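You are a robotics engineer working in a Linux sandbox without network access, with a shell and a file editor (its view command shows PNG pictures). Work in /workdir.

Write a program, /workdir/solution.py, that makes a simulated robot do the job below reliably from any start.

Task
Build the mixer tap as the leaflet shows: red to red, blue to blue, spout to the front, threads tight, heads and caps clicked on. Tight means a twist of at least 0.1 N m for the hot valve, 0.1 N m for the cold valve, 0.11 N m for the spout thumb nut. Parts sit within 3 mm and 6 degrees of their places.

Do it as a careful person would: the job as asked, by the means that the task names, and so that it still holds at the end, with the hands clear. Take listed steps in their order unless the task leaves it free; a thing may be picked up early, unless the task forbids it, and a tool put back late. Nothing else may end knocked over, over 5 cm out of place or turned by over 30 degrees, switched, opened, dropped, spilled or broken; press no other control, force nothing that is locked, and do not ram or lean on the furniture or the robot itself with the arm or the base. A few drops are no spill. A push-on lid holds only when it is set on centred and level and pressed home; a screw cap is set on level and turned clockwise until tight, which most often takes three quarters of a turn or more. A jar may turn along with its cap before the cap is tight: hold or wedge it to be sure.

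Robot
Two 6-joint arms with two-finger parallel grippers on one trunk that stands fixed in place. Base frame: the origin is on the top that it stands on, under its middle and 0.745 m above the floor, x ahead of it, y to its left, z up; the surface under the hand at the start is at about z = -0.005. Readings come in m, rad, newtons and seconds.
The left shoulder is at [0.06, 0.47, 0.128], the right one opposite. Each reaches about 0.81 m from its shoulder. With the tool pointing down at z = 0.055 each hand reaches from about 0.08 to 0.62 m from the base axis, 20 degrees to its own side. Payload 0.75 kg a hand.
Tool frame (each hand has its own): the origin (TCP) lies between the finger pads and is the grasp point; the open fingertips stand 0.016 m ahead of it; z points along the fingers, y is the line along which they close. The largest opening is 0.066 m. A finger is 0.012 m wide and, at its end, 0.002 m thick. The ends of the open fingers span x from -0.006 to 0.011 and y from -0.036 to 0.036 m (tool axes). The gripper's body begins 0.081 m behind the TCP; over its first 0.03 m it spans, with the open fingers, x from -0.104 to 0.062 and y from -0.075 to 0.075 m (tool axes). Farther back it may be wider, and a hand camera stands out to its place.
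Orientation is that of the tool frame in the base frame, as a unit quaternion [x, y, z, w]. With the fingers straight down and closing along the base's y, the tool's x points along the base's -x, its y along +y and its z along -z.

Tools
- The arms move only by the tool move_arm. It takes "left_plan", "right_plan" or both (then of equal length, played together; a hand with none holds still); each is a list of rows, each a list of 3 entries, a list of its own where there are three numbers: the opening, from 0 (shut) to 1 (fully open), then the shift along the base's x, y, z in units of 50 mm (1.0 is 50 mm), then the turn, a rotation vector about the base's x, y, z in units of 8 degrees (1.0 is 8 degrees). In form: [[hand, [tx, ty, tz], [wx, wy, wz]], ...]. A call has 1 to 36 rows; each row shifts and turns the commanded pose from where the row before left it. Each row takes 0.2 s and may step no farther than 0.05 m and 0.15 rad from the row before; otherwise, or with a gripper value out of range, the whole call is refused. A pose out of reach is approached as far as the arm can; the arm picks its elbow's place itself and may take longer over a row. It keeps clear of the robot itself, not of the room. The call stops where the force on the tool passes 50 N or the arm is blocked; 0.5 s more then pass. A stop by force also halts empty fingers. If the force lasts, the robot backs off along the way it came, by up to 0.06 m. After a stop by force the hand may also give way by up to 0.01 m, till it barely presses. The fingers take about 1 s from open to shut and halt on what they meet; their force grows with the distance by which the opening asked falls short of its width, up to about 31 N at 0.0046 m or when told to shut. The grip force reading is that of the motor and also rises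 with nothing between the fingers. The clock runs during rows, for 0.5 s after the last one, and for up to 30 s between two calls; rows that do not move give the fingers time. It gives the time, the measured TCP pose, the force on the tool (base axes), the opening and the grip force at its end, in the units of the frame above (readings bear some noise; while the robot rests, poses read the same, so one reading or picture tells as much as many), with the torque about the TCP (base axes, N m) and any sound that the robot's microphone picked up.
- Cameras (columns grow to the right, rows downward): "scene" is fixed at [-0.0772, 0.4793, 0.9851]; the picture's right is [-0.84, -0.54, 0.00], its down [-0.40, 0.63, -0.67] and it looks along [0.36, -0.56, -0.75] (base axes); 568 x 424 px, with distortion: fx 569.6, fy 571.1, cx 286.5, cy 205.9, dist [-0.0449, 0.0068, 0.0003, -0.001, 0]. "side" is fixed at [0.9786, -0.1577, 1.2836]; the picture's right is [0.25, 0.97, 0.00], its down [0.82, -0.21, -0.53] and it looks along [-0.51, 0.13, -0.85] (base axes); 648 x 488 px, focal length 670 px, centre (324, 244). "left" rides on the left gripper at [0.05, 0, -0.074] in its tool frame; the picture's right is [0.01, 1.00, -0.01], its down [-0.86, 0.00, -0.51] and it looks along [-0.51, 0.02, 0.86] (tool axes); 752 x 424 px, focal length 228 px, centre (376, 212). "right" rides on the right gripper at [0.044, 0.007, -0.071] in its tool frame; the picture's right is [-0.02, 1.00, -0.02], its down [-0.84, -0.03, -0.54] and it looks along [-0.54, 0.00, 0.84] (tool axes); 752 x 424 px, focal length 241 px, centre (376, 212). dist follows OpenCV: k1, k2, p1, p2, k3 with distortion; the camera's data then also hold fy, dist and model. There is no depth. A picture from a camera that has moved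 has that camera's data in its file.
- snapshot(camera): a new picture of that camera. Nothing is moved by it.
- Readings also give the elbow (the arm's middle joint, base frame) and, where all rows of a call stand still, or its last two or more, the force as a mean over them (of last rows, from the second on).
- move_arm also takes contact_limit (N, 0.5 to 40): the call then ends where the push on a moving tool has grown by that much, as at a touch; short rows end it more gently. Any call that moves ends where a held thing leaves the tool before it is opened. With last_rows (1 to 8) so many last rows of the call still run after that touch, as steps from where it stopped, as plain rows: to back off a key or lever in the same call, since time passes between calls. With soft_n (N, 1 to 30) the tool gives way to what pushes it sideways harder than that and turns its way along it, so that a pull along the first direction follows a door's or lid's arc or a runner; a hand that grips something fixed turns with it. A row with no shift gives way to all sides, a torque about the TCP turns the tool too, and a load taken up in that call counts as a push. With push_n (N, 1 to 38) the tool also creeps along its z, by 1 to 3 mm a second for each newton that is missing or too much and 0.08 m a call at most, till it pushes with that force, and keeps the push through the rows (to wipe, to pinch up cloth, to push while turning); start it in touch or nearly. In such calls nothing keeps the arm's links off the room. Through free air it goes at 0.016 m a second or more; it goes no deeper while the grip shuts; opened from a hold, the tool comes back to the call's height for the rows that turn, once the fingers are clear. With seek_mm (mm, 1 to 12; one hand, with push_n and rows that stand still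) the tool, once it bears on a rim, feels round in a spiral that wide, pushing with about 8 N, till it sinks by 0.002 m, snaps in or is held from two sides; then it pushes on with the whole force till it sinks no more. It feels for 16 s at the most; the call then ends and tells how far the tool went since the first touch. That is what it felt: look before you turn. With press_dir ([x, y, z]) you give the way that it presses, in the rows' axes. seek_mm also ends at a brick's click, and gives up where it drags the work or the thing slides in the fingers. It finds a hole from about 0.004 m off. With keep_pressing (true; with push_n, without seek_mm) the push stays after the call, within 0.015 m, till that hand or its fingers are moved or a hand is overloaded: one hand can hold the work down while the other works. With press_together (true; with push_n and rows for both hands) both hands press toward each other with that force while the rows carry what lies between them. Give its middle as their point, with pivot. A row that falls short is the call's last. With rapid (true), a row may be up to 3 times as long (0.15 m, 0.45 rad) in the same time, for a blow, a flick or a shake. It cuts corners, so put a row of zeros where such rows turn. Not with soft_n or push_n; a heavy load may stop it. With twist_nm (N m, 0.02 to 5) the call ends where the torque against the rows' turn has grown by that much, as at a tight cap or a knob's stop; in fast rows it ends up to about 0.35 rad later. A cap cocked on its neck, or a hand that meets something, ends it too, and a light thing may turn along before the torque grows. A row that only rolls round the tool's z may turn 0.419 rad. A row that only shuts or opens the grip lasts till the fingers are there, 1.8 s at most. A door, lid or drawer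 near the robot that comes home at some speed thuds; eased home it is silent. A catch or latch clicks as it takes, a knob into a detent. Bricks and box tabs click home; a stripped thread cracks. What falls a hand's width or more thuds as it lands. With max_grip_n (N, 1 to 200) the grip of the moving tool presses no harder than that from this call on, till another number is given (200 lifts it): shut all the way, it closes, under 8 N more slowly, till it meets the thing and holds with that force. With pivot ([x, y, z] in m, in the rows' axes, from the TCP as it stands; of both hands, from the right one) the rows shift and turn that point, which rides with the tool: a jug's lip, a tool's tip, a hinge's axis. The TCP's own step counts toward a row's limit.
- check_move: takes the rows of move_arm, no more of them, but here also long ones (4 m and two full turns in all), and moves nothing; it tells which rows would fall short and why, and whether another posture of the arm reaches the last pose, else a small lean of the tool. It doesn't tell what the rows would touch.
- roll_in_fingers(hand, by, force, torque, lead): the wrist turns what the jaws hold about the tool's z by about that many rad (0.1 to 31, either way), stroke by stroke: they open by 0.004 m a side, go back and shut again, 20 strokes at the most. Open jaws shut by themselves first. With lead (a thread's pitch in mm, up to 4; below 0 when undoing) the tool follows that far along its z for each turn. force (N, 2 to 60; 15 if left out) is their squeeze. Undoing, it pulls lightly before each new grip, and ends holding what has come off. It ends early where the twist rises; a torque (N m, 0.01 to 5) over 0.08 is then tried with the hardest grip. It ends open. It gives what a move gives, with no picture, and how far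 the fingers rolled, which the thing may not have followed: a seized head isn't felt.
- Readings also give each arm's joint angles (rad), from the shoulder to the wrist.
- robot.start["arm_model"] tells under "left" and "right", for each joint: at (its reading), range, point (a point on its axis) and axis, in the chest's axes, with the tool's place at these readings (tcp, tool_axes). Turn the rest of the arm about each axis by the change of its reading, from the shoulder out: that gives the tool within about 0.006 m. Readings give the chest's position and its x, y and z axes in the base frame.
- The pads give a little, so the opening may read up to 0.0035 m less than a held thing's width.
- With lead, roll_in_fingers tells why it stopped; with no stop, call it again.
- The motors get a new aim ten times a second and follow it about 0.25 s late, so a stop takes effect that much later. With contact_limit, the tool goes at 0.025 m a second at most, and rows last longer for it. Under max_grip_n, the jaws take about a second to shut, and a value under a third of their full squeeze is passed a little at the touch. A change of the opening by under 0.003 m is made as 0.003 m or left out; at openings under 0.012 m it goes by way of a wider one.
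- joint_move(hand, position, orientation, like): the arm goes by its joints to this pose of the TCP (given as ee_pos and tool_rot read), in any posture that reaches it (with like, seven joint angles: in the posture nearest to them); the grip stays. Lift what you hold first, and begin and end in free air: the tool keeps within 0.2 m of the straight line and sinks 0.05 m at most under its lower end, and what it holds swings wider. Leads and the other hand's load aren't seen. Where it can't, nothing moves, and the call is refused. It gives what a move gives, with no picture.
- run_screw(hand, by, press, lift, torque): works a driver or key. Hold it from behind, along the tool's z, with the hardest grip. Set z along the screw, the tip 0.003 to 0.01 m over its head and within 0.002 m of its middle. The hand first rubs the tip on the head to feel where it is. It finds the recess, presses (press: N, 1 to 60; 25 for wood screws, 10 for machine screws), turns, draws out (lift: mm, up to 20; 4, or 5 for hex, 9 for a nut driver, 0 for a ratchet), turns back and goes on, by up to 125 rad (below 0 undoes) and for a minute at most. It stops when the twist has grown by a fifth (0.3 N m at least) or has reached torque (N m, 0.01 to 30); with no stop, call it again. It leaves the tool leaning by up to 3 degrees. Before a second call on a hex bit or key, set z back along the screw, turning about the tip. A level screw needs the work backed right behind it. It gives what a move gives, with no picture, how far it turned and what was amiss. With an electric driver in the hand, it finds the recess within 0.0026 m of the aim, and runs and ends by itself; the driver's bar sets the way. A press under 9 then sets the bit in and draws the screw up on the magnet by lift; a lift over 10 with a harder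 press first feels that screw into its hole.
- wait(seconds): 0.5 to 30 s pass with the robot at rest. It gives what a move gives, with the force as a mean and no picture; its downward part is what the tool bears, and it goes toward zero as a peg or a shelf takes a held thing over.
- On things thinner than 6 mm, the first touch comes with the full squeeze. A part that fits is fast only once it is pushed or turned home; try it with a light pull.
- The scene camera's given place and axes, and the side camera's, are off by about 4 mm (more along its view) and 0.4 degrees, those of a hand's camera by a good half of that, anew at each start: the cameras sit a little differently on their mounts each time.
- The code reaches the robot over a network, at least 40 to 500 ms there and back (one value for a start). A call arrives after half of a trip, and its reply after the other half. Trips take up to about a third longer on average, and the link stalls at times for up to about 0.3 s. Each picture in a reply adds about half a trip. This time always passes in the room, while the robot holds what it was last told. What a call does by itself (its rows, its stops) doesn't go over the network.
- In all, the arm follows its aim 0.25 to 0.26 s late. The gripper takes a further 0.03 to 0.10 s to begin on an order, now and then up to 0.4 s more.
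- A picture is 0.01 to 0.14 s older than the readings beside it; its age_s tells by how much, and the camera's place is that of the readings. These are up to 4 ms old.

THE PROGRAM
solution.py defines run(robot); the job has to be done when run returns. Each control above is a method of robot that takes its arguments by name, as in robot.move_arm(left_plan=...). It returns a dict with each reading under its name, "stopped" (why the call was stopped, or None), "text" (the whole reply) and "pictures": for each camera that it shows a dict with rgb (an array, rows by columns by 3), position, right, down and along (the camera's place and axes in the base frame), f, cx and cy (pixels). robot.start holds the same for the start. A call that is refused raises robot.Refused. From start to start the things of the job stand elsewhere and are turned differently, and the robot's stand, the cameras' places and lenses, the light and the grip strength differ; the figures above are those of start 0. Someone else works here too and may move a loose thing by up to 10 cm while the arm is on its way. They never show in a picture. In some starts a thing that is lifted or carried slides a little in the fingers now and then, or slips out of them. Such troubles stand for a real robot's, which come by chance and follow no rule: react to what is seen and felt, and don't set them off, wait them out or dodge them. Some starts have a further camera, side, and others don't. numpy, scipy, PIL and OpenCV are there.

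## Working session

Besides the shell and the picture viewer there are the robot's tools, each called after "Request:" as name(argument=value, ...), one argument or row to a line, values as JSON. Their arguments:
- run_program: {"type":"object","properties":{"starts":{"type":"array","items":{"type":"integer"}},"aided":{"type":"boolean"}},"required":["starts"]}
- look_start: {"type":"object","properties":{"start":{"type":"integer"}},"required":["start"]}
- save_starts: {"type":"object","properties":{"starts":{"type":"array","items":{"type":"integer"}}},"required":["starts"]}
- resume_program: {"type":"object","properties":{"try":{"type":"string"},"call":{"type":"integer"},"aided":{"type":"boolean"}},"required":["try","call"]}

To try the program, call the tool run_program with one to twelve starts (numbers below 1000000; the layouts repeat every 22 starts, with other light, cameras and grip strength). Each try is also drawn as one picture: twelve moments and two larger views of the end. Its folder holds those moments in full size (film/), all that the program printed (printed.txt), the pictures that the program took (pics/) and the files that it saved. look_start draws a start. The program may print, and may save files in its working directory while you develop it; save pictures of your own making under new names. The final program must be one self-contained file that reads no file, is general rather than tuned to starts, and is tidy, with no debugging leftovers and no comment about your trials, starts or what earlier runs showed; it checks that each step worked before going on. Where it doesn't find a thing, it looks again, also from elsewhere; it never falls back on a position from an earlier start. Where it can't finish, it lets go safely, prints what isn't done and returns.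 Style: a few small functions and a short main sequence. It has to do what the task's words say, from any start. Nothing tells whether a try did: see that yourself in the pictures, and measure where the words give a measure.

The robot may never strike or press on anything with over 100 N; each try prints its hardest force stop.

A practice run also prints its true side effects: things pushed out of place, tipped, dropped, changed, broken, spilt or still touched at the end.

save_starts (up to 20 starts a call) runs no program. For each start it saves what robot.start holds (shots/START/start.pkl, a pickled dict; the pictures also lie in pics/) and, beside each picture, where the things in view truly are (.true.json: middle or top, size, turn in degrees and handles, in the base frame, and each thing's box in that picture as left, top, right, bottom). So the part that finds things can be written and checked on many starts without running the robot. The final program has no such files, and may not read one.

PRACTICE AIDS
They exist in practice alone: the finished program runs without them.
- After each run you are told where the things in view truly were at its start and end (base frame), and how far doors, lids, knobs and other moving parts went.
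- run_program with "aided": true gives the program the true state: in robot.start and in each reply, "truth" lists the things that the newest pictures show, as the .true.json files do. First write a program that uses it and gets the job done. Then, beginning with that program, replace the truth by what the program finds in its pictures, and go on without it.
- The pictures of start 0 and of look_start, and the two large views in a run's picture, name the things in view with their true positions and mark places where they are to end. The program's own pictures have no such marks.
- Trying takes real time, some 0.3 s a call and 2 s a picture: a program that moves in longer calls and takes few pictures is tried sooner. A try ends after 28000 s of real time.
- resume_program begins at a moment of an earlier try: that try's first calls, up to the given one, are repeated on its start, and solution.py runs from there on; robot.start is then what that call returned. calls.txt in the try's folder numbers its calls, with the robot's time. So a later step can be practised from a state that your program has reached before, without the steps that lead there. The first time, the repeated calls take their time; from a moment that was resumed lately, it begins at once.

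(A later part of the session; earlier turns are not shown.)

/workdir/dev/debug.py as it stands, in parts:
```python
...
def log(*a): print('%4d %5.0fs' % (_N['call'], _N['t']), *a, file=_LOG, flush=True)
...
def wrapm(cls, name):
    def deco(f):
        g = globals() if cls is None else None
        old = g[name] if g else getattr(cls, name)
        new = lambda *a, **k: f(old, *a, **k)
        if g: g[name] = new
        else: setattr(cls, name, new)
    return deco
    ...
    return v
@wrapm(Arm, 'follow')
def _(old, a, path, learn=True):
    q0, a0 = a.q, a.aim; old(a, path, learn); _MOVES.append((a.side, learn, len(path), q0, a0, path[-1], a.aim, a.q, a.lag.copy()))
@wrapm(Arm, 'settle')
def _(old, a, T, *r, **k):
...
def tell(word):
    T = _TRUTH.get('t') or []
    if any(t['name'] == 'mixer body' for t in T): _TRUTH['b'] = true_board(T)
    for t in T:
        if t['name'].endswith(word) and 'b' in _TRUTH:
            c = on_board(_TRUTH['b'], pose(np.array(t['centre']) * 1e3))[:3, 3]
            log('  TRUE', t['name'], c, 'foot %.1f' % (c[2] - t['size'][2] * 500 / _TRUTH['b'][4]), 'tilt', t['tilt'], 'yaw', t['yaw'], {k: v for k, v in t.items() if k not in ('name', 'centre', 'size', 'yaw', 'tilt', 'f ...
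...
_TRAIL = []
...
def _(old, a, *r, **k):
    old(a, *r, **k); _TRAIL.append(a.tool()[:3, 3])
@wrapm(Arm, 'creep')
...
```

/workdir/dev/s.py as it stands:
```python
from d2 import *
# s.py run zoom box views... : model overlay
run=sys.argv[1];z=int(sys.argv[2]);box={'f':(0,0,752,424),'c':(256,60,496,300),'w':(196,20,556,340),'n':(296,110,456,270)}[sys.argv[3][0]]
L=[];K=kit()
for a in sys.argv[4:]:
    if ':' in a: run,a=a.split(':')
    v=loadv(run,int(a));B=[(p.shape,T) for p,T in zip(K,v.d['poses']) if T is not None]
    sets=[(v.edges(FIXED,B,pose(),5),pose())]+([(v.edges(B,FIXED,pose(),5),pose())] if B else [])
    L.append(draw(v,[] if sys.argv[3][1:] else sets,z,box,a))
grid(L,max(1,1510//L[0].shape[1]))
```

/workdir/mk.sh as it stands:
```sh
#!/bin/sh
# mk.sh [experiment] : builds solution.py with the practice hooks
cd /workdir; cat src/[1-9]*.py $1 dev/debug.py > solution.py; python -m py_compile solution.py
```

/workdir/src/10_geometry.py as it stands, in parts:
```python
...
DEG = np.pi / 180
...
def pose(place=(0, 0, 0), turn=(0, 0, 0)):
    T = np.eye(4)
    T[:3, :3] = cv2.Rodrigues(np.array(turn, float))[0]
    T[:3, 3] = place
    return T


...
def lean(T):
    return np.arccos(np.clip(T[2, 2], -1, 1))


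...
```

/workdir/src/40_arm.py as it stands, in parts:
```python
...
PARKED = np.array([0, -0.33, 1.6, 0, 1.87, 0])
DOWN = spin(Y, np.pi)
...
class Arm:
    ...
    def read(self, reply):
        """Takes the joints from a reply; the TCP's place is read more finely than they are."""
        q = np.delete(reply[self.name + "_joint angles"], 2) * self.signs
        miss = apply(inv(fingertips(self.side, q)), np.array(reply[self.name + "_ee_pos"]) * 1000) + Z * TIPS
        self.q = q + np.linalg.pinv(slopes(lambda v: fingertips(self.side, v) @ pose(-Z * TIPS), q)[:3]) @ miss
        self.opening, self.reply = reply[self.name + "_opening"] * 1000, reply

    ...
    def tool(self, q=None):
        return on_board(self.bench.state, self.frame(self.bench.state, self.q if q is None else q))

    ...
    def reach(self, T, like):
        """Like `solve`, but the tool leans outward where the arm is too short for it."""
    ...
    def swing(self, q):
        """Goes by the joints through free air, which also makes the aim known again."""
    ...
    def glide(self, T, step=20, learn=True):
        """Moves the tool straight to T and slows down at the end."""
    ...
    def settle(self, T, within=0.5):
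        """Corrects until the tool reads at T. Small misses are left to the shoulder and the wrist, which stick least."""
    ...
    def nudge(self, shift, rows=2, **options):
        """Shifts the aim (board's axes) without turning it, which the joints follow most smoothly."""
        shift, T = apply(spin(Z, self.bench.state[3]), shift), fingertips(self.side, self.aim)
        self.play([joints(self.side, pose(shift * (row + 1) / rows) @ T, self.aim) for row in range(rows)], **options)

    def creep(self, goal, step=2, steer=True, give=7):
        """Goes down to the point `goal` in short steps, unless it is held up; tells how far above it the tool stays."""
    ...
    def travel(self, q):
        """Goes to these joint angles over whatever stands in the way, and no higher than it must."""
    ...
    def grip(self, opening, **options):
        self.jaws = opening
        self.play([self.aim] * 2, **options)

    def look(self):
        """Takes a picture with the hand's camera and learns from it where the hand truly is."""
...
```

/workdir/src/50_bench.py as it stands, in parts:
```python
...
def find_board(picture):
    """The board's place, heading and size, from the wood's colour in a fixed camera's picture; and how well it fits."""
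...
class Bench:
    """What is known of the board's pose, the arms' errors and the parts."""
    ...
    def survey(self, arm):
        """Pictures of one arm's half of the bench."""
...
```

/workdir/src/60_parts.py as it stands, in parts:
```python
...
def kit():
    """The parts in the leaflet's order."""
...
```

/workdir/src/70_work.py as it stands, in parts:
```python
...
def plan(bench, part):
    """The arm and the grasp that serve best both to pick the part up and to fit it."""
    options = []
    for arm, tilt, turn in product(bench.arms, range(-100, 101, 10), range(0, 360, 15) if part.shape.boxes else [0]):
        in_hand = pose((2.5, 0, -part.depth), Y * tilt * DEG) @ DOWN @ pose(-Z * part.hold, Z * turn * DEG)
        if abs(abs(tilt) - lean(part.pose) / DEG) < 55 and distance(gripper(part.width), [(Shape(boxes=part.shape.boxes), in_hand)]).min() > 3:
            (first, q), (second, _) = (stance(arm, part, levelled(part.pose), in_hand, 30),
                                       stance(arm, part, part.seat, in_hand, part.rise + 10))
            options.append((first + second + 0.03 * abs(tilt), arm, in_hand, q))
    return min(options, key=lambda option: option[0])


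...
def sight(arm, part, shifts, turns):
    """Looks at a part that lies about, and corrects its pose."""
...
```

```bash
cd /workdir/dev && python s.py 016_start5 2 c 12 13 14 19 20 21 22 23 24; cut -c1-230 ../runs/016_start7/log.txt | tail -n +22 | grep -v "look"
```

```text
  30    38s PLAN hot seal [-100.0 100.0 8.0 lean 0.0 to 0] cost 0.9 left hand [-2.2 0.0 -0.5 lean 10.0 to 180] q [-1.4  0.4  1.6  0.1  1.2  0.4] 1.9s
  36    58s   sight [-100.0 100.0 8.0 lean 0.0 to 0] -> [-101.0 100.6 8.3 lean 0.1 to 71] q 0.96
  38    60s   sight [-101.0 100.6 8.3 lean 0.1 to 71] -> [-101.5 100.3 8.6 lean 0.2 to 74] q 0.91
  39    62s   settle 1 [-0.1  0.9 -4.3] -> [ 0.4 -0.2  1.2] [-0.4 -0.6 -0.2]
  43    66s   creep -0.4 0.2 8.8 | -0.2 -0.5 7.9 | -0.4 -0.3 4.8 | -0.6 0.6 2.6 | -0.5 0.1 -0.1
  44    68s   grip 0.0 {'max_grip_n': 4} -> 38.5 4.5 tool [-102.1   97.7    7.8] scale 1.022
  45    70s    ! move_arm stopped in row 5 (left hand): the held thing left the tool; the commanded pose is now the measured one ['stopped in row 5 (left hand): the held thing left the tool; the commanded pose is now the measured 
  46    70s   inspect [-2.7 0.0 0.4 lean 10.5 to -178] -> [-3.9 0.1 -0.0 lean 11.1 to -179] q 0.30 open 20.0 at [-101.1 103.5 36.6 lean 0.4 to 2]
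  50    75s   inspect [-3.9 0.1 -0.0 lean 11.1 to -179] -> [-3.9 0.1 -0.0 lean 11.1 to -179] q 0.18 open 0.0 at [-0.8 88.4 143.5 lean 1.3 to 105]
  50    75s TROUBLE it left the fingers
  50    75s   TRUE valve seal [-100.2  100.1    9.7] foot 7.7 tilt 0 yaw 84.0 {}
  50    75s   TRUE valve seal [-101.   -99.2    9.7] foot 7.7 tilt 0 yaw 112.0 {}
  51    77s   grip 66.0 {} -> 65.5 0.2 tool [  0.9  84.4 142.8] scale 1.022
  51    77s PLAN cold seal [-100.0 -100.0 8.0 lean 0.0 to 0] cost 0.8 right hand [-2.2 0.0 -0.5 lean 10.0 to 180] q [ 1.3  0.3  1.8 -0.   1.2 -0.4] 2.0s
  56    86s   sight [-100.0 -100.0 8.0 lean 0.0 to 0] -> [-100.4 -100.0 8.6 lean 0.0 to 69] q 0.96
  58    88s   sight [-100.4 -100.0 8.6 lean 0.0 to 69] -> [-100.4 -99.9 8.6 lean 0.0 to -38] q 0.91
  59    90s   settle 1 [-0.7  0.2 -4. ] -> [0.8 0.9 0.6] [ 0.4 -0.4 -0.2]
  63    94s   creep -0.8 -0.9 9.4 | -0.7 -0.2 6.8 | -0.3 0.5 4.4 | -0.2 1.5 2.1 | -0.2 1.2 -0.2
  64    96s   grip 0.0 {'max_grip_n': 4} -> 38.2 4.2 tool [-100.6  -97.9    6.8] scale 1.022
  65    98s    ! move_arm stopped in row 5 (right hand): the held thing left the tool; the commanded pose is now the measured one ['stopped in row 5 (right hand): the held thing left the tool; the commanded pose is now the measure
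  66    98s   inspect [-2.3 -0.0 1.4 lean 10.3 to 178] -> [-2.3 -0.0 1.4 lean 10.3 to 178] q 0.24 open 22.2 at [-101.5 -101.2 36.0 lean 0.7 to 68]
  66    98s TROUBLE it left the fingers
  66    98s   TRUE valve seal [-100.2  100.1    9.7] foot 7.7 tilt 0 yaw 84.0 {}
  66    98s   TRUE valve seal [-100.1 -100.2    9.7] foot 7.7 tilt 0 yaw 112.0 {}
  67   100s   grip 66.0 {} -> 65.5 0.1 tool [-101.1  -99.5   34.2] scale 1.022
  67   100s PLAN hot valve [-30.1 208.8 19.7 lean 104.5 to 75] cost 5.0 left hand [15.9 0.0 -9.4 lean 50.0 to 180] q [-0.4  0.1  2.6  1.7 -0.9 -0.5] 1.5s
  75   114s   sight [-30.1 208.8 19.7 lean 104.5 to 75] -> [-31.0 205.8 19.7 lean 108.1 to 74] q 0.39
  77   116s   sight [-31.0 205.8 19.7 lean 108.1 to 74] -> [-31.3 206.7 19.5 lean 104.4 to 74] q 0.44
  83   125s   settle 6 [-3.7  1.2 -1.7] -> [ 0.8 -0.9  0.9] [-0. -0.  0.]
  86   128s   creep -0.8 0.9 9.1 | -1.2 1.3 5.9 | -0.6 0.7 2.5 | -0.6 0.9 -0.1
  87   129s   grip 0.0 {'max_grip_n': 30} -> 32.3 30.8 tool [-26.7 223.3  12. ] scale 1.022
  89   132s   inspect [16.2 0.0 -9.7 lean 50.1 to -180] -> [16.1 -0.3 -9.3 lean 49.4 to 179] q 0.41 open 32.3 at [-33.9 207.2 54.1 lean 103.4 to 73]
  91   136s REFUSED joint_move it found no way there; nothing moved
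  93   140s REFUSED joint_move it found no way there; nothing moved
  97   148s   inspect [16.1 -0.3 -9.3 lean 49.4 to 179] -> [15.9 -0.1 -8.3 lean 52.1 to -180] q 0.50 open 32.3 at [1.0 88.1 126.9 lean 2.0 to -162]
  99   152s   settle 1 [-0.4 -0.2 -3.1] -> [-0.1 -0.4  0.2] [ 0.4 -0.1  0.4]
 102   155s   creep 0.1 0.5 3.8 | 0.3 0.5 2.1 | 0.3 0.1 1.2 | 0.4 -0.3 0.4
 103   155s   inspect [15.9 -0.1 -8.3 lean 52.1 to -180] -> [16.0 -0.2 -8.2 lean 52.2 to -180] q 0.51 open 32.3 at [0.4 89.4 104.0 lean 0.4 to -63]
 110   162s   creep 0.4 -0.6 6.5 | 0.1 -0.4 4.3 | 0.1 -0.1 3.3 | 0.2 -0.3 2.4 | -0.2 0.0 0.5 | -0.1 0.0 0.5 | -0.1 0.0 0.5 | -0.1 -0.2 -0.2
 114   166s   creep -0.1 -0.2 13.8 | -0.5 -0.5 10.0 | -0.5 -0.2 5.5 | -0.5 -0.1 5.5 | -0.5 -0.1 5.4
 114   166s LEFT 5.417182445203622
 115   166s   inspect [16.0 -0.2 -8.2 lean 52.2 to -180] -> [15.9 -0.1 -8.5 lean 51.4 to -180] q 0.55 open 32.3 at [-1.3 89.9 88.8 lean 1.6 to -1]
 115   166s   TRUE hot valve [  0.   90.3 118.2] foot 88.4 tilt 0 yaw 35.0 {}
 115   166s   TRUE cold valve [   3.9 -292.    12.6] foot -17.2 tilt 105 yaw -130.0 {}
 116   167s   grip 48.3 {} -> 48.3 0.0 tool [-3.8 89.9 99.3] scale 1.022
 118   169s   TRUE hot valve [  0.   90.3 118.2] foot 88.4 tilt 0 yaw 35.0 {}
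 118   169s   TRUE cold valve [   3.9 -292.    12.6] foot -17.2 tilt 105 yaw -130.0 {}
 118   169s PLAN cold valve [1.5 -298.0 7.7 lean 62.0 to 90] cost 2.1 right hand [-10.7 0.0 -16.6 lean 20.0 to 0] q [ 0.9  0.4  1.9 -0.4  1.5 -0.5] 2.4s
 123   180s   sight [1.5 -298.0 7.7 lean 62.0 to 90] -> [1.5 -298.0 7.7 lean 62.0 to 90] q 0.26
 123   180s TROUBLE it is not where it was
 123   180s   TRUE hot valve [  0.   90.3 118.2] foot 88.4 tilt 0 yaw 35.0 {}
 123   180s   TRUE cold valve [   3.9 -292.    12.6] foot -17.2 tilt 105 yaw -129.0 {}
 124   181s   grip 66.0 {} -> 65.5 0.0 tool [   8.1 -250.    76.9] scale 1.022
 124   181s END real 187 s, cpu 23 s
```

View /workdir/v/a.png

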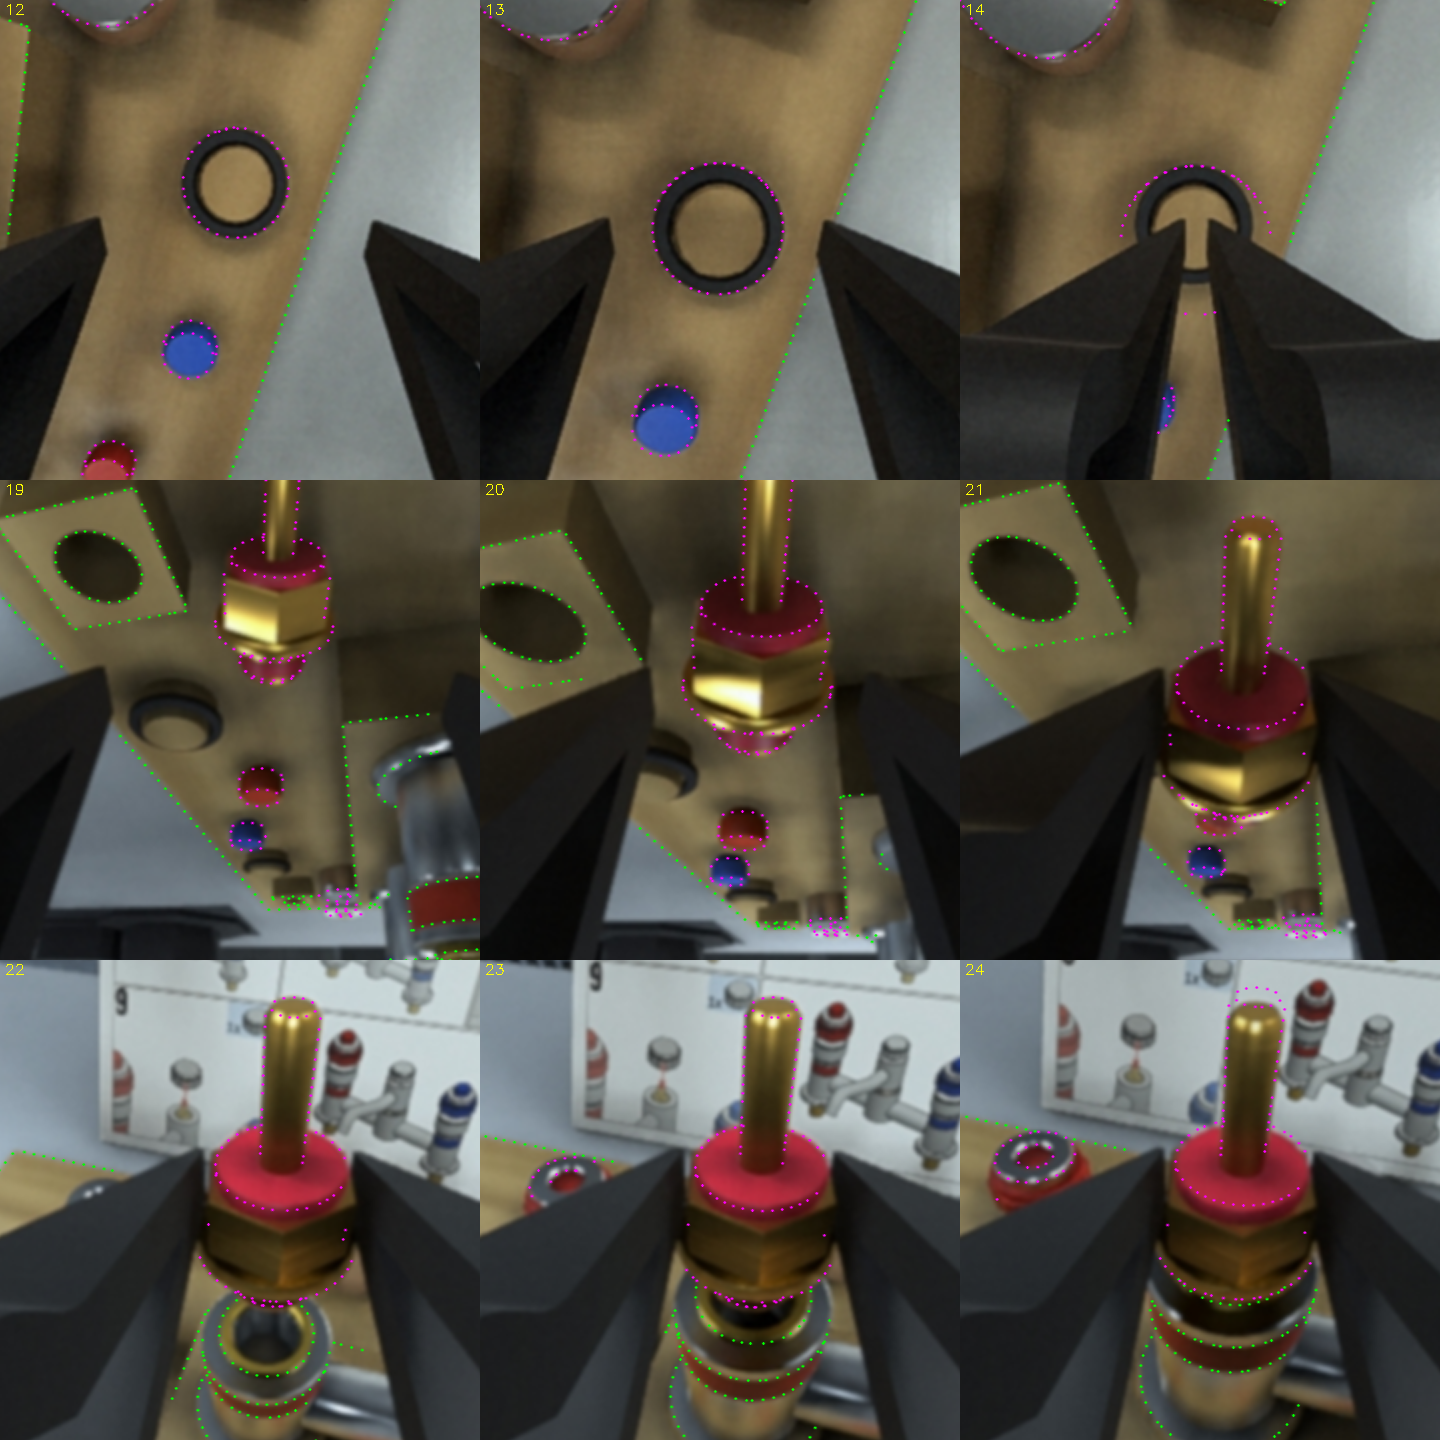

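```bash
cd /workdir && python - <<'E'
s=open('dev/debug.py').read()
a=s.index("@wrapm(Arm, 'follow')");b=s.index("@wrapm(Arm, 'settle')")
s=s[:a]+s[b:]
s=s.replace("    old(a, *r, **k); _TRAIL.append(a.tool()[:3, 3])","    q0, a0, l0 = a.q, a.aim, a.lag.copy(); x = old(a, *r, **k); _TRAIL.append(a.tool()[:3, 3]); _MOVES.append((a.side, _N['call'], q0, a0, a.aim, a.q, l0)); return x")
open('dev/debug.py','w').write(s)
s=open('src/70_work.py').read()
s=s.replace("0.03 * abs(tilt)","0.1 * abs(abs(tilt) - lean(part.pose) / DEG) / part.depth ** 0.5")
open('src/70_work.py','w').write(s)
E
cat > dev/x3.py <<'E'
def run(robot):
    bench = Bench(robot, kit())
    bench.state[:5] = find_board(robot.start['pictures']['scene'])[1]
    arm=bench.arms[1]; list(bench.survey(arm))
    part=bench.parts[1]; part.pose=part.peg
    T=pose((-100,-100,8),Z*60*DEG)@DOWN@pose(-X*2.5)
    arm.travel(arm.reach(pose(Z*30)@T,PARKED))
    for force,z in ((4,1),(8,1),(15,1),(30,1),(8,-2)):
        arm.jaws=52
        sight(arm,part,(3,3,.3),(1,1,1))
        T=pose((*part.pose[:2,3],8),Z*60*DEG)@DOWN@pose(-X*2.5)
        arm.glide(pose(Z*12)@T); arm.settle(pose(Z*10)@T,2); arm.look(); arm.creep(T[:3,3]+Z*z,2,give=14)
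        arm.grip(0,max_grip_n=force); arm.look()
        for k in range(8):
            arm.nudge(Z*3,3); log('up',arm.tool()[:3,3],arm.opening,arm.reply['right_gripper_force'],arm.reply['right_wrist_force'])
            if arm.tool()[2,3]>8+z+4 or arm.opening<20: break
        arm.look(); tell('seal')
        if arm.opening>20: arm.creep(T[:3,3]+Z*z,2,give=14)
        arm.grip(52); arm.swing(arm.reach(pose(Z*30)@T,arm.q))
E
./mk.sh dev/x3.py
```

```text
(no output)
```

Request:
run_program(
  starts=[5,7],
  aided=true,
)

```text
start 5: the program crashed; ended at 76 s after 74 calls; force stops 0; side effects: none; picture: runs/017_start5/film.png
truly, at the start (base frame, m): valve seal middle [0.244, 0.048, 0.021], turned -101.0 degrees; valve shroud middle [0.365, 0.117, 0.022], turned -178.0 degrees; valve seal middle [0.248, -0.145, 0.021], turned -97.0 degrees; valve shroud middle [0.303, -0.197, 0.022], turned -98.0 degrees; spout bearing middle [0.299, -0.303, 0.021], turned -107.0 degrees; swivel spout middle [0.439, -0.05, 0.041], turned 1.0 degrees; hot valve middle [0.292, 0.113, 0.023], turned 12.0 degrees; hot tap head middle [0.418, 0.15, 0.027], turned 61.0 degrees; hot index cap middle [0.266, -0.013, 0.018], turned -164.0 degrees; cold valve middle [0.464, -0.392, 0.012], turned -127.0 degrees; cold tap head middle [0.425, -0.206, 0.027], turned -119.0 degrees; cold index cap middle [0.246, -0.08, 0.018], turned -11.0 degrees; spout thumb nut middle [0.377, -0.291, 0.02], turned 49.0 degrees; mixer body middle [0.342, -0.047, 0.084], turned -89.0 degrees
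truly, at the end (base frame, m): valve seal middle [0.243, 0.048, 0.021], turned -101.0 degrees; valve shroud middle [0.365, 0.117, 0.022], turned -178.0 degrees; valve seal middle [0.244, -0.135, 0.022], turned -108.0 degrees; valve shroud middle [0.302, -0.197, 0.022], turned -98.0 degrees; spout bearing middle [0.298, -0.303, 0.021], turned -107.0 degrees; swivel spout middle [0.439, -0.05, 0.041], turned 1.0 degrees; hot valve middle [0.292, 0.113, 0.023], turned 13.0 degrees; hot tap head middle [0.418, 0.149, 0.027], turned 61.0 degrees; hot index cap middle [0.266, -0.014, 0.018], turned -164.0 degrees; cold valve middle [0.464, -0.392, 0.012], turned -127.0 degrees; cold tap head middle [0.425, -0.206, 0.027], turned -119.0 degrees; cold index cap middle [0.246, -0.08, 0.018], turned -11.0 degrees; spout thumb nut middle [0.377, -0.291, 0.02], turned 49.0 degrees; mixer body middle [0.342, -0.047, 0.084], turned -89.0 degrees; mixer tap board middle [0.342, -0.047, 0.022], turned -89.0 degrees; mixer tap leaflet middle [0.599, -0.007, 0.132], turned -89.0 degrees
Traceback (most recent call last):
  File "solution.py", line 933, in run
    try: _run(Spy(robot))
         ~~~~^^^^^^^^^^^^
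  File "solution.py", line 875, in run
    sight(arm,part,(3,3,.3),(1,1,1))
    ~~~~~^^^^^^^^^^^^^^^^^^^^^^^^^^^
  File "solution.py", line 911, in <lambda>
    new = lambda *a, **k: f(old, *a, **k)
                          ~^^^^^^^^^^^^^^
  File "solution.py", line 955, in _
    try: return old(a, p, *r)
                ~~~^^^^^^^^^^
  File "solution.py", line 801, in sight
    raise Trouble("it is not where it was")
<run_path>.Trouble: it is not where it was

start 7: the program crashed; ended at 101 s after 93 calls; force stops 0; side effects: none; picture: runs/017_start7/film.png
truly, at the start (base frame, m): valve seal middle [0.154, 0.077, 0.02], turned 84.0 degrees; valve shroud middle [0.201, 0.145, 0.021], turned -114.0 degrees; valve seal middle [0.172, -0.127, 0.02], turned 112.0 degrees; valve shroud middle [0.272, -0.23, 0.021], turned 82.0 degrees; spout bearing middle [0.238, -0.288, 0.021], turned -83.0 degrees; swivel spout middle [0.368, -0.013, 0.041], turned 5.0 degrees; hot valve middle [0.222, 0.222, 0.023], turned 13.0 degrees; hot tap head middle [0.35, -0.195, 0.026], turned 125.0 degrees; hot index cap middle [0.175, -0.03, 0.017], turned -138.0 degrees; cold valve middle [0.296, -0.314, 0.023], turned -130.0 degrees; cold tap head middle [0.363, 0.137, 0.026], turned -89.0 degrees; cold index cap middle [0.161, 0.007, 0.017], turned -50.0 degrees; spout thumb nut middle [0.159, -0.263, 0.019], turned 17.0 degrees; mixer body middle [0.266, -0.017, 0.087], turned -85.0 degrees; mixer tap leaflet middle [0.521, -0.021, 0.13], turned -86.0 degrees; mixer tap board middle [0.266, -0.017, 0.021], turned -85.0 degrees
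truly, at the end (base frame, m): valve seal middle [0.154, 0.077, 0.02], turned 84.0 degrees; valve shroud middle [0.201, 0.145, 0.021], turned -114.0 degrees; valve seal middle [0.181, -0.136, 0.022], turned 91.0 degrees; valve shroud middle [0.272, -0.231, 0.021], turned 82.0 degrees; spout bearing middle [0.238, -0.288, 0.021], turned -83.0 degrees; swivel spout middle [0.368, -0.013, 0.041], turned 5.0 degrees; hot valve middle [0.222, 0.222, 0.023], turned 14.0 degrees; hot tap head middle [0.35, -0.195, 0.026], turned 125.0 degrees; hot index cap middle [0.175, -0.03, 0.017], turned -138.0 degrees; cold valve middle [0.296, -0.314, 0.023], turned -129.0 degrees; cold tap head middle [0.363, 0.137, 0.026], turned -89.0 degrees; cold index cap middle [0.161, 0.007, 0.017], turned -50.0 degrees; spout thumb nut middle [0.159, -0.263, 0.019], turned 17.0 degrees; mixer body middle [0.266, -0.017, 0.087], turned -85.0 degrees; mixer tap board middle [0.266, -0.017, 0.021], turned -85.0 degrees; mixer tap leaflet middle [0.521, -0.021, 0.13], turned -86.0 degrees
Traceback (most recent call last):
  File "solution.py", line 933, in run
    try: _run(Spy(robot))
         ~~~~^^^^^^^^^^^^
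  File "solution.py", line 875, in run
    sight(arm,part,(3,3,.3),(1,1,1))
    ~~~~~^^^^^^^^^^^^^^^^^^^^^^^^^^^
  File "solution.py", line 911, in <lambda>
    new = lambda *a, **k: f(old, *a, **k)
                          ~^^^^^^^^^^^^^^
  File "solution.py", line 955, in _
    try: return old(a, p, *r)
                ~~~^^^^^^^^^^
  File "solution.py", line 801, in sight
    raise Trouble("it is not where it was")
<run_path>.Trouble: it is not where it was
```

```bash
cd /workdir/dev && cut -c1-200 ../runs/017_start5/log.txt | sed -n '5,60p' | grep -v "^ *File\|~"; cut -c1-200 ../runs/017_start7/log.txt | grep "grip\|up\|!\|TRUE.* -[0-9.]* *-"; python s.py 017_start5 3 n- 6 7 8 9 10 11
```

```text
  16    19s   look 5 right q 0.59 [-0.2 -0.8 -0.9 | -0.1 -0.1 -0.1] tool [-98.9 -96.1  38.9]
  16    19s   sight [-100.0 -100.0 8.0 lean 0.0 to 0] -> [-99.9 -99.7 8.1 lean 0.5 to -121] q 0.73
  17    21s   settle 0 [ 0.5 -0.3 -1.8] -> [ 0.5 -0.3 -1.8] [-0.  -0.2  0.1]
  18    21s   look 6 right q 0.54 [0.0 -0.1 0.2 | -0.0 -0.0 -0.0] tool [-99.6 -97.3  20. ]
  24    27s   creep -1.0 0.2 11.0 | 0.0 0.3 9.8 | 0.8 -0.3 8.1 | 0.8 0.2 5.6 | 0.5 -0.7 3.4 | 0.3 -0.1 1.7 | -0.1 -0.3 0.2
  25    30s   grip 0.0 {'max_grip_n': 4} -> 36.2 4.3 tool [-100.   -97.8    7.7] scale 0.969
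  26    30s   look 7 right q 0.49 [-0.1 0.1 0.1 | -0.0 -0.0 -0.0] tool [-100.1  -97.9    7.5]
  27    31s up [-100.5  -98.9    7.6] 36.2 3.9 [0.9, -0.8, 0.1]
  28    32s up [-100.5  -99.5    7.6] 36.2 3.7 [1.9, 1.5, -4.4]
  29    33s up [-100.6  -99.7    8.9] 36.2 3.8 [1.4, 1.0, -6.0]
  30    35s up [-100.6  -99.4   10.1] 36.2 4.3 [2.6, 2.8, -6.8]
  31    36s up [-100.4  -99.6   12. ] 36.2 4.0 [3.3, 5.1, -8.4]
  32    37s up [-100.8  -99.7   15. ] 36.2 3.9 [4.0, 3.6, -9.4]
  33    37s   look 8 right q 0.53 [0.2 -0.4 -0.2 | 0.1 0.0 0.0] tool [-100.3  -99.5   14.9]
  33    37s   TRUE valve seal [-100.2   99.6   10.3] foot 8.3 tilt 0 yaw -101.0 {}
  33    37s   TRUE valve seal [ -99.6 -100.2   17.5] foot 15.5 tilt 12 yaw -96.0 {}
  43    47s   creep -1.7 -2.0 5.9 | -1.5 -1.9 6.9 | -1.6 -1.9 7.0 | -1.1 -0.8 7.6 | -0.0 -0.4 6.5 | 0.9 0.4 4.7 | 0.8 0.7 4.4 | 0.7 1.0 3.3 | 0.8 1.1 3.4 | 1.2 2.1 1.9 | 1.6 2.4 0.5
  44    48s   grip 52.0 {} -> 52.2 0.0 tool [-97.6 -95.7   6.4] scale 0.969
  46    49s   look 9 right q 0.60 [0.1 0.3 0.1 | -0.1 -0.0 -0.0] tool [-101.7 -101.1   29.4]
  46    49s   sight [-99.9 -99.7 8.1 lean 0.5 to -121] -> [-98.1 -96.9 8.1 lean 0.4 to -133] q 0.38
  47    51s   settle 0 [-0.5  1.5 -1.7] -> [-0.5  1.5 -1.7] [-0. -0. -0.]
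  48    51s   look 10 right q 0.55 [-0.3 0.0 -0.2 | 0.0 -0.0 -0.0] tool [-96.4 -95.7  19.6]
  54    57s   creep 0.5 -1.0 10.6 | 0.5 -0.6 8.4 | 0.1 1.1 7.4 | -0.3 0.8 5.3 | -0.5 -0.0 3.4 | -0.1 -0.1 1.4 | 0.2 0.4 -0.9
  55    59s   grip 0.0 {'max_grip_n': 8} -> 36.0 6.6 tool [-96.6 -95.2   7.1] scale 0.968
  56    59s   look 11 right q 0.55 [0.1 -0.1 -0.1 | 0.0 0.0 0.0] tool [-96.8 -95.2   7.1]
  57    60s up [-96.4 -95.2   7.1] 36.0 5.6 [-0.7, 0.7, -0.1]
  58    61s up [-97.7 -97.7   7.8] 36.0 6.1 [0.8, 1.9, -1.7]
  59    62s up [-98.  -97.9   8.2] 36.0 5.7 [0.5, 1.5, -6.6]
  60    64s up [-98.3 -97.7   9.1] 36.0 5.5 [1.0, 3.7, -7.9]
  61    65s up [-98.5 -97.5  11.5] 36.0 5.6 [0.4, 3.7, -6.4]
  62    66s up [ -99.6 -101.6   16.2] 22.0 2.1 [0.3, 1.1, -4.2]
  63    66s   look 12 right q 0.56 [0.3 0.2 0.0 | -0.0 0.0 0.1] tool [ -99.5 -101.2   16.2]
  63    66s   TRUE valve seal [-100.2   99.6   10.3] foot 8.3 tilt 0 yaw -101.0 {}
  63    66s   TRUE valve seal [ -98.6 -100.3   17.5] foot 15.5 tilt 0 yaw -111.0 {}
  71    74s   creep -2.6 -6.4 7.2 | -1.4 -4.3 8.8 | -0.1 -1.7 9.8 | 0.2 -0.8 7.7 | 0.4 0.0 7.5 | 0.6 0.5 7.5 | 1.5 2.1 7.1 | 2.1 3.1 6.2 | 2.2 3.5 5.6
  72    76s   grip 52.0 {} -> 51.5 0.0 tool [-108.8  -82.8   14.9] scale 0.968
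  74    76s   look 13 right q 0.60 [0.0 -0.2 -0.1 | 0.0 0.0 -0.0] tool [-100.5  -96.4   30. ]
  74    76s   sight [-98.1 -96.9 8.1 lean 0.4 to -133] -> [-98.1 -96.9 8.1 lean 0.4 to -133] q 0.29
  74    76s Traceback (most recent call last):
    try: _run(Spy(robot))
    sight(arm,part,(3,3,.3),(1,1,1))
    new = lambda *a, **k: f(old, *a, **k)
    try: return old(a, p, *r)
    raise Trouble("it is not where it was")
<run_path>.Trouble: it is not where it was

  74    76s END real 144 s, cpu 3 s
  26    31s   grip 0.0 {'max_grip_n': 4} -> 38.5 3.5 tool [-99.1 -98.7   7.3] scale 1.022
  28    32s up [-99.5 -99.6   7.3] 38.5 4.0 [0.6, 3.4, -1.2]
  29    33s up [-99.7 -99.7   7.4] 38.5 3.8 [0.0, 2.6, -4.0]
  30    35s up [-100.   -99.7    8.4] 38.5 3.6 [1.4, 3.3, -6.0]
  31    36s up [-100.4 -100.5   11.2] 38.5 4.4 [1.4, 4.1, -6.7]
  32    37s up [-100.9 -101.5   13.2] 38.5 3.5 [1.6, 3.2, -7.1]
  42    47s   grip 52.0 {} -> 52.5 0.0 tool [-98.6 -96.    9.4] scale 1.023
  54    59s   grip 0.0 {'max_grip_n': 8} -> 38.0 7.9 tool [-99.2 -97.3   7.5] scale 1.023
  56    60s up [-99.3 -97.2   7.4] 38.0 7.9 [-0.4, 2.7, -1.7]
  57    61s up [-99.4 -97.2   7.6] 38.0 8.4 [-0.5, 2.2, -5.5]
  58    63s up [-99.2 -97.5   8.7] 38.0 8.0 [0.7, 6.3, -7.2]
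  59    64s up [-101.1 -100.8   10.8] 38.0 8.5 [-0.7, 2.9, -4.1]
  60    65s up [-101.2 -101.    12.5] 38.0 8.3 [0.5, 2.9, -6.7]
  61    67s up [-101.6 -102.8   16.5] 35.5 12.2 [-1.7, -1.5, -4.2]
  64    70s    ! move_arm stopped in row 2 (right hand): the held thing left the tool; the commanded pose is now the measured one ['stopped in row 2 (right hand): the held thing left the tool; the com
  71    79s   grip 52.0 {} -> 52.5 0.0 tool [-100.5  -94.5   15.2] scale 1.023
  82    89s   grip 0.0 {'max_grip_n': 15} -> 37.7 12.4 tool [-99.9 -97.7   8.7] scale 1.023
  84    91s up [-100.4  -98.2    8.4] 37.699999999999996 12.4 [1.6, 1.3, 1.7]
  85    92s up [-100.8  -99.3    8.4] 37.699999999999996 12.6 [2.0, 2.2, -3.8]
  86    94s up [-100.5  -99.3    9.2] 37.5 15.1 [1.7, 4.8, -5.4]
  87    95s up [-100.7  -99.2   10.2] 37.5 15.4 [2.5, 5.5, -8.3]
  88    96s up [-100.4  -99.4   12.6] 37.5 15.1 [2.4, 6.3, -8.8]
  89    98s    ! move_arm stopped in row 3 (right hand): the held thing left the tool; the commanded pose is now the measured one ['stopped in row 3 (right hand): the held thing left the tool; the com
  89    98s up [-105.2 -100.2   18.2] 4.7 27.4 [0.3, 1.2, -0.2]
  90    98s   TRUE valve seal [ -92.1 -109.8   14.5] foot 12.6 tilt 14 yaw 94.0 {}
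  91   100s   grip 52.0 {} -> 51.7 0.0 tool [-104.7 -100.1   18.4] scale 1.023
```

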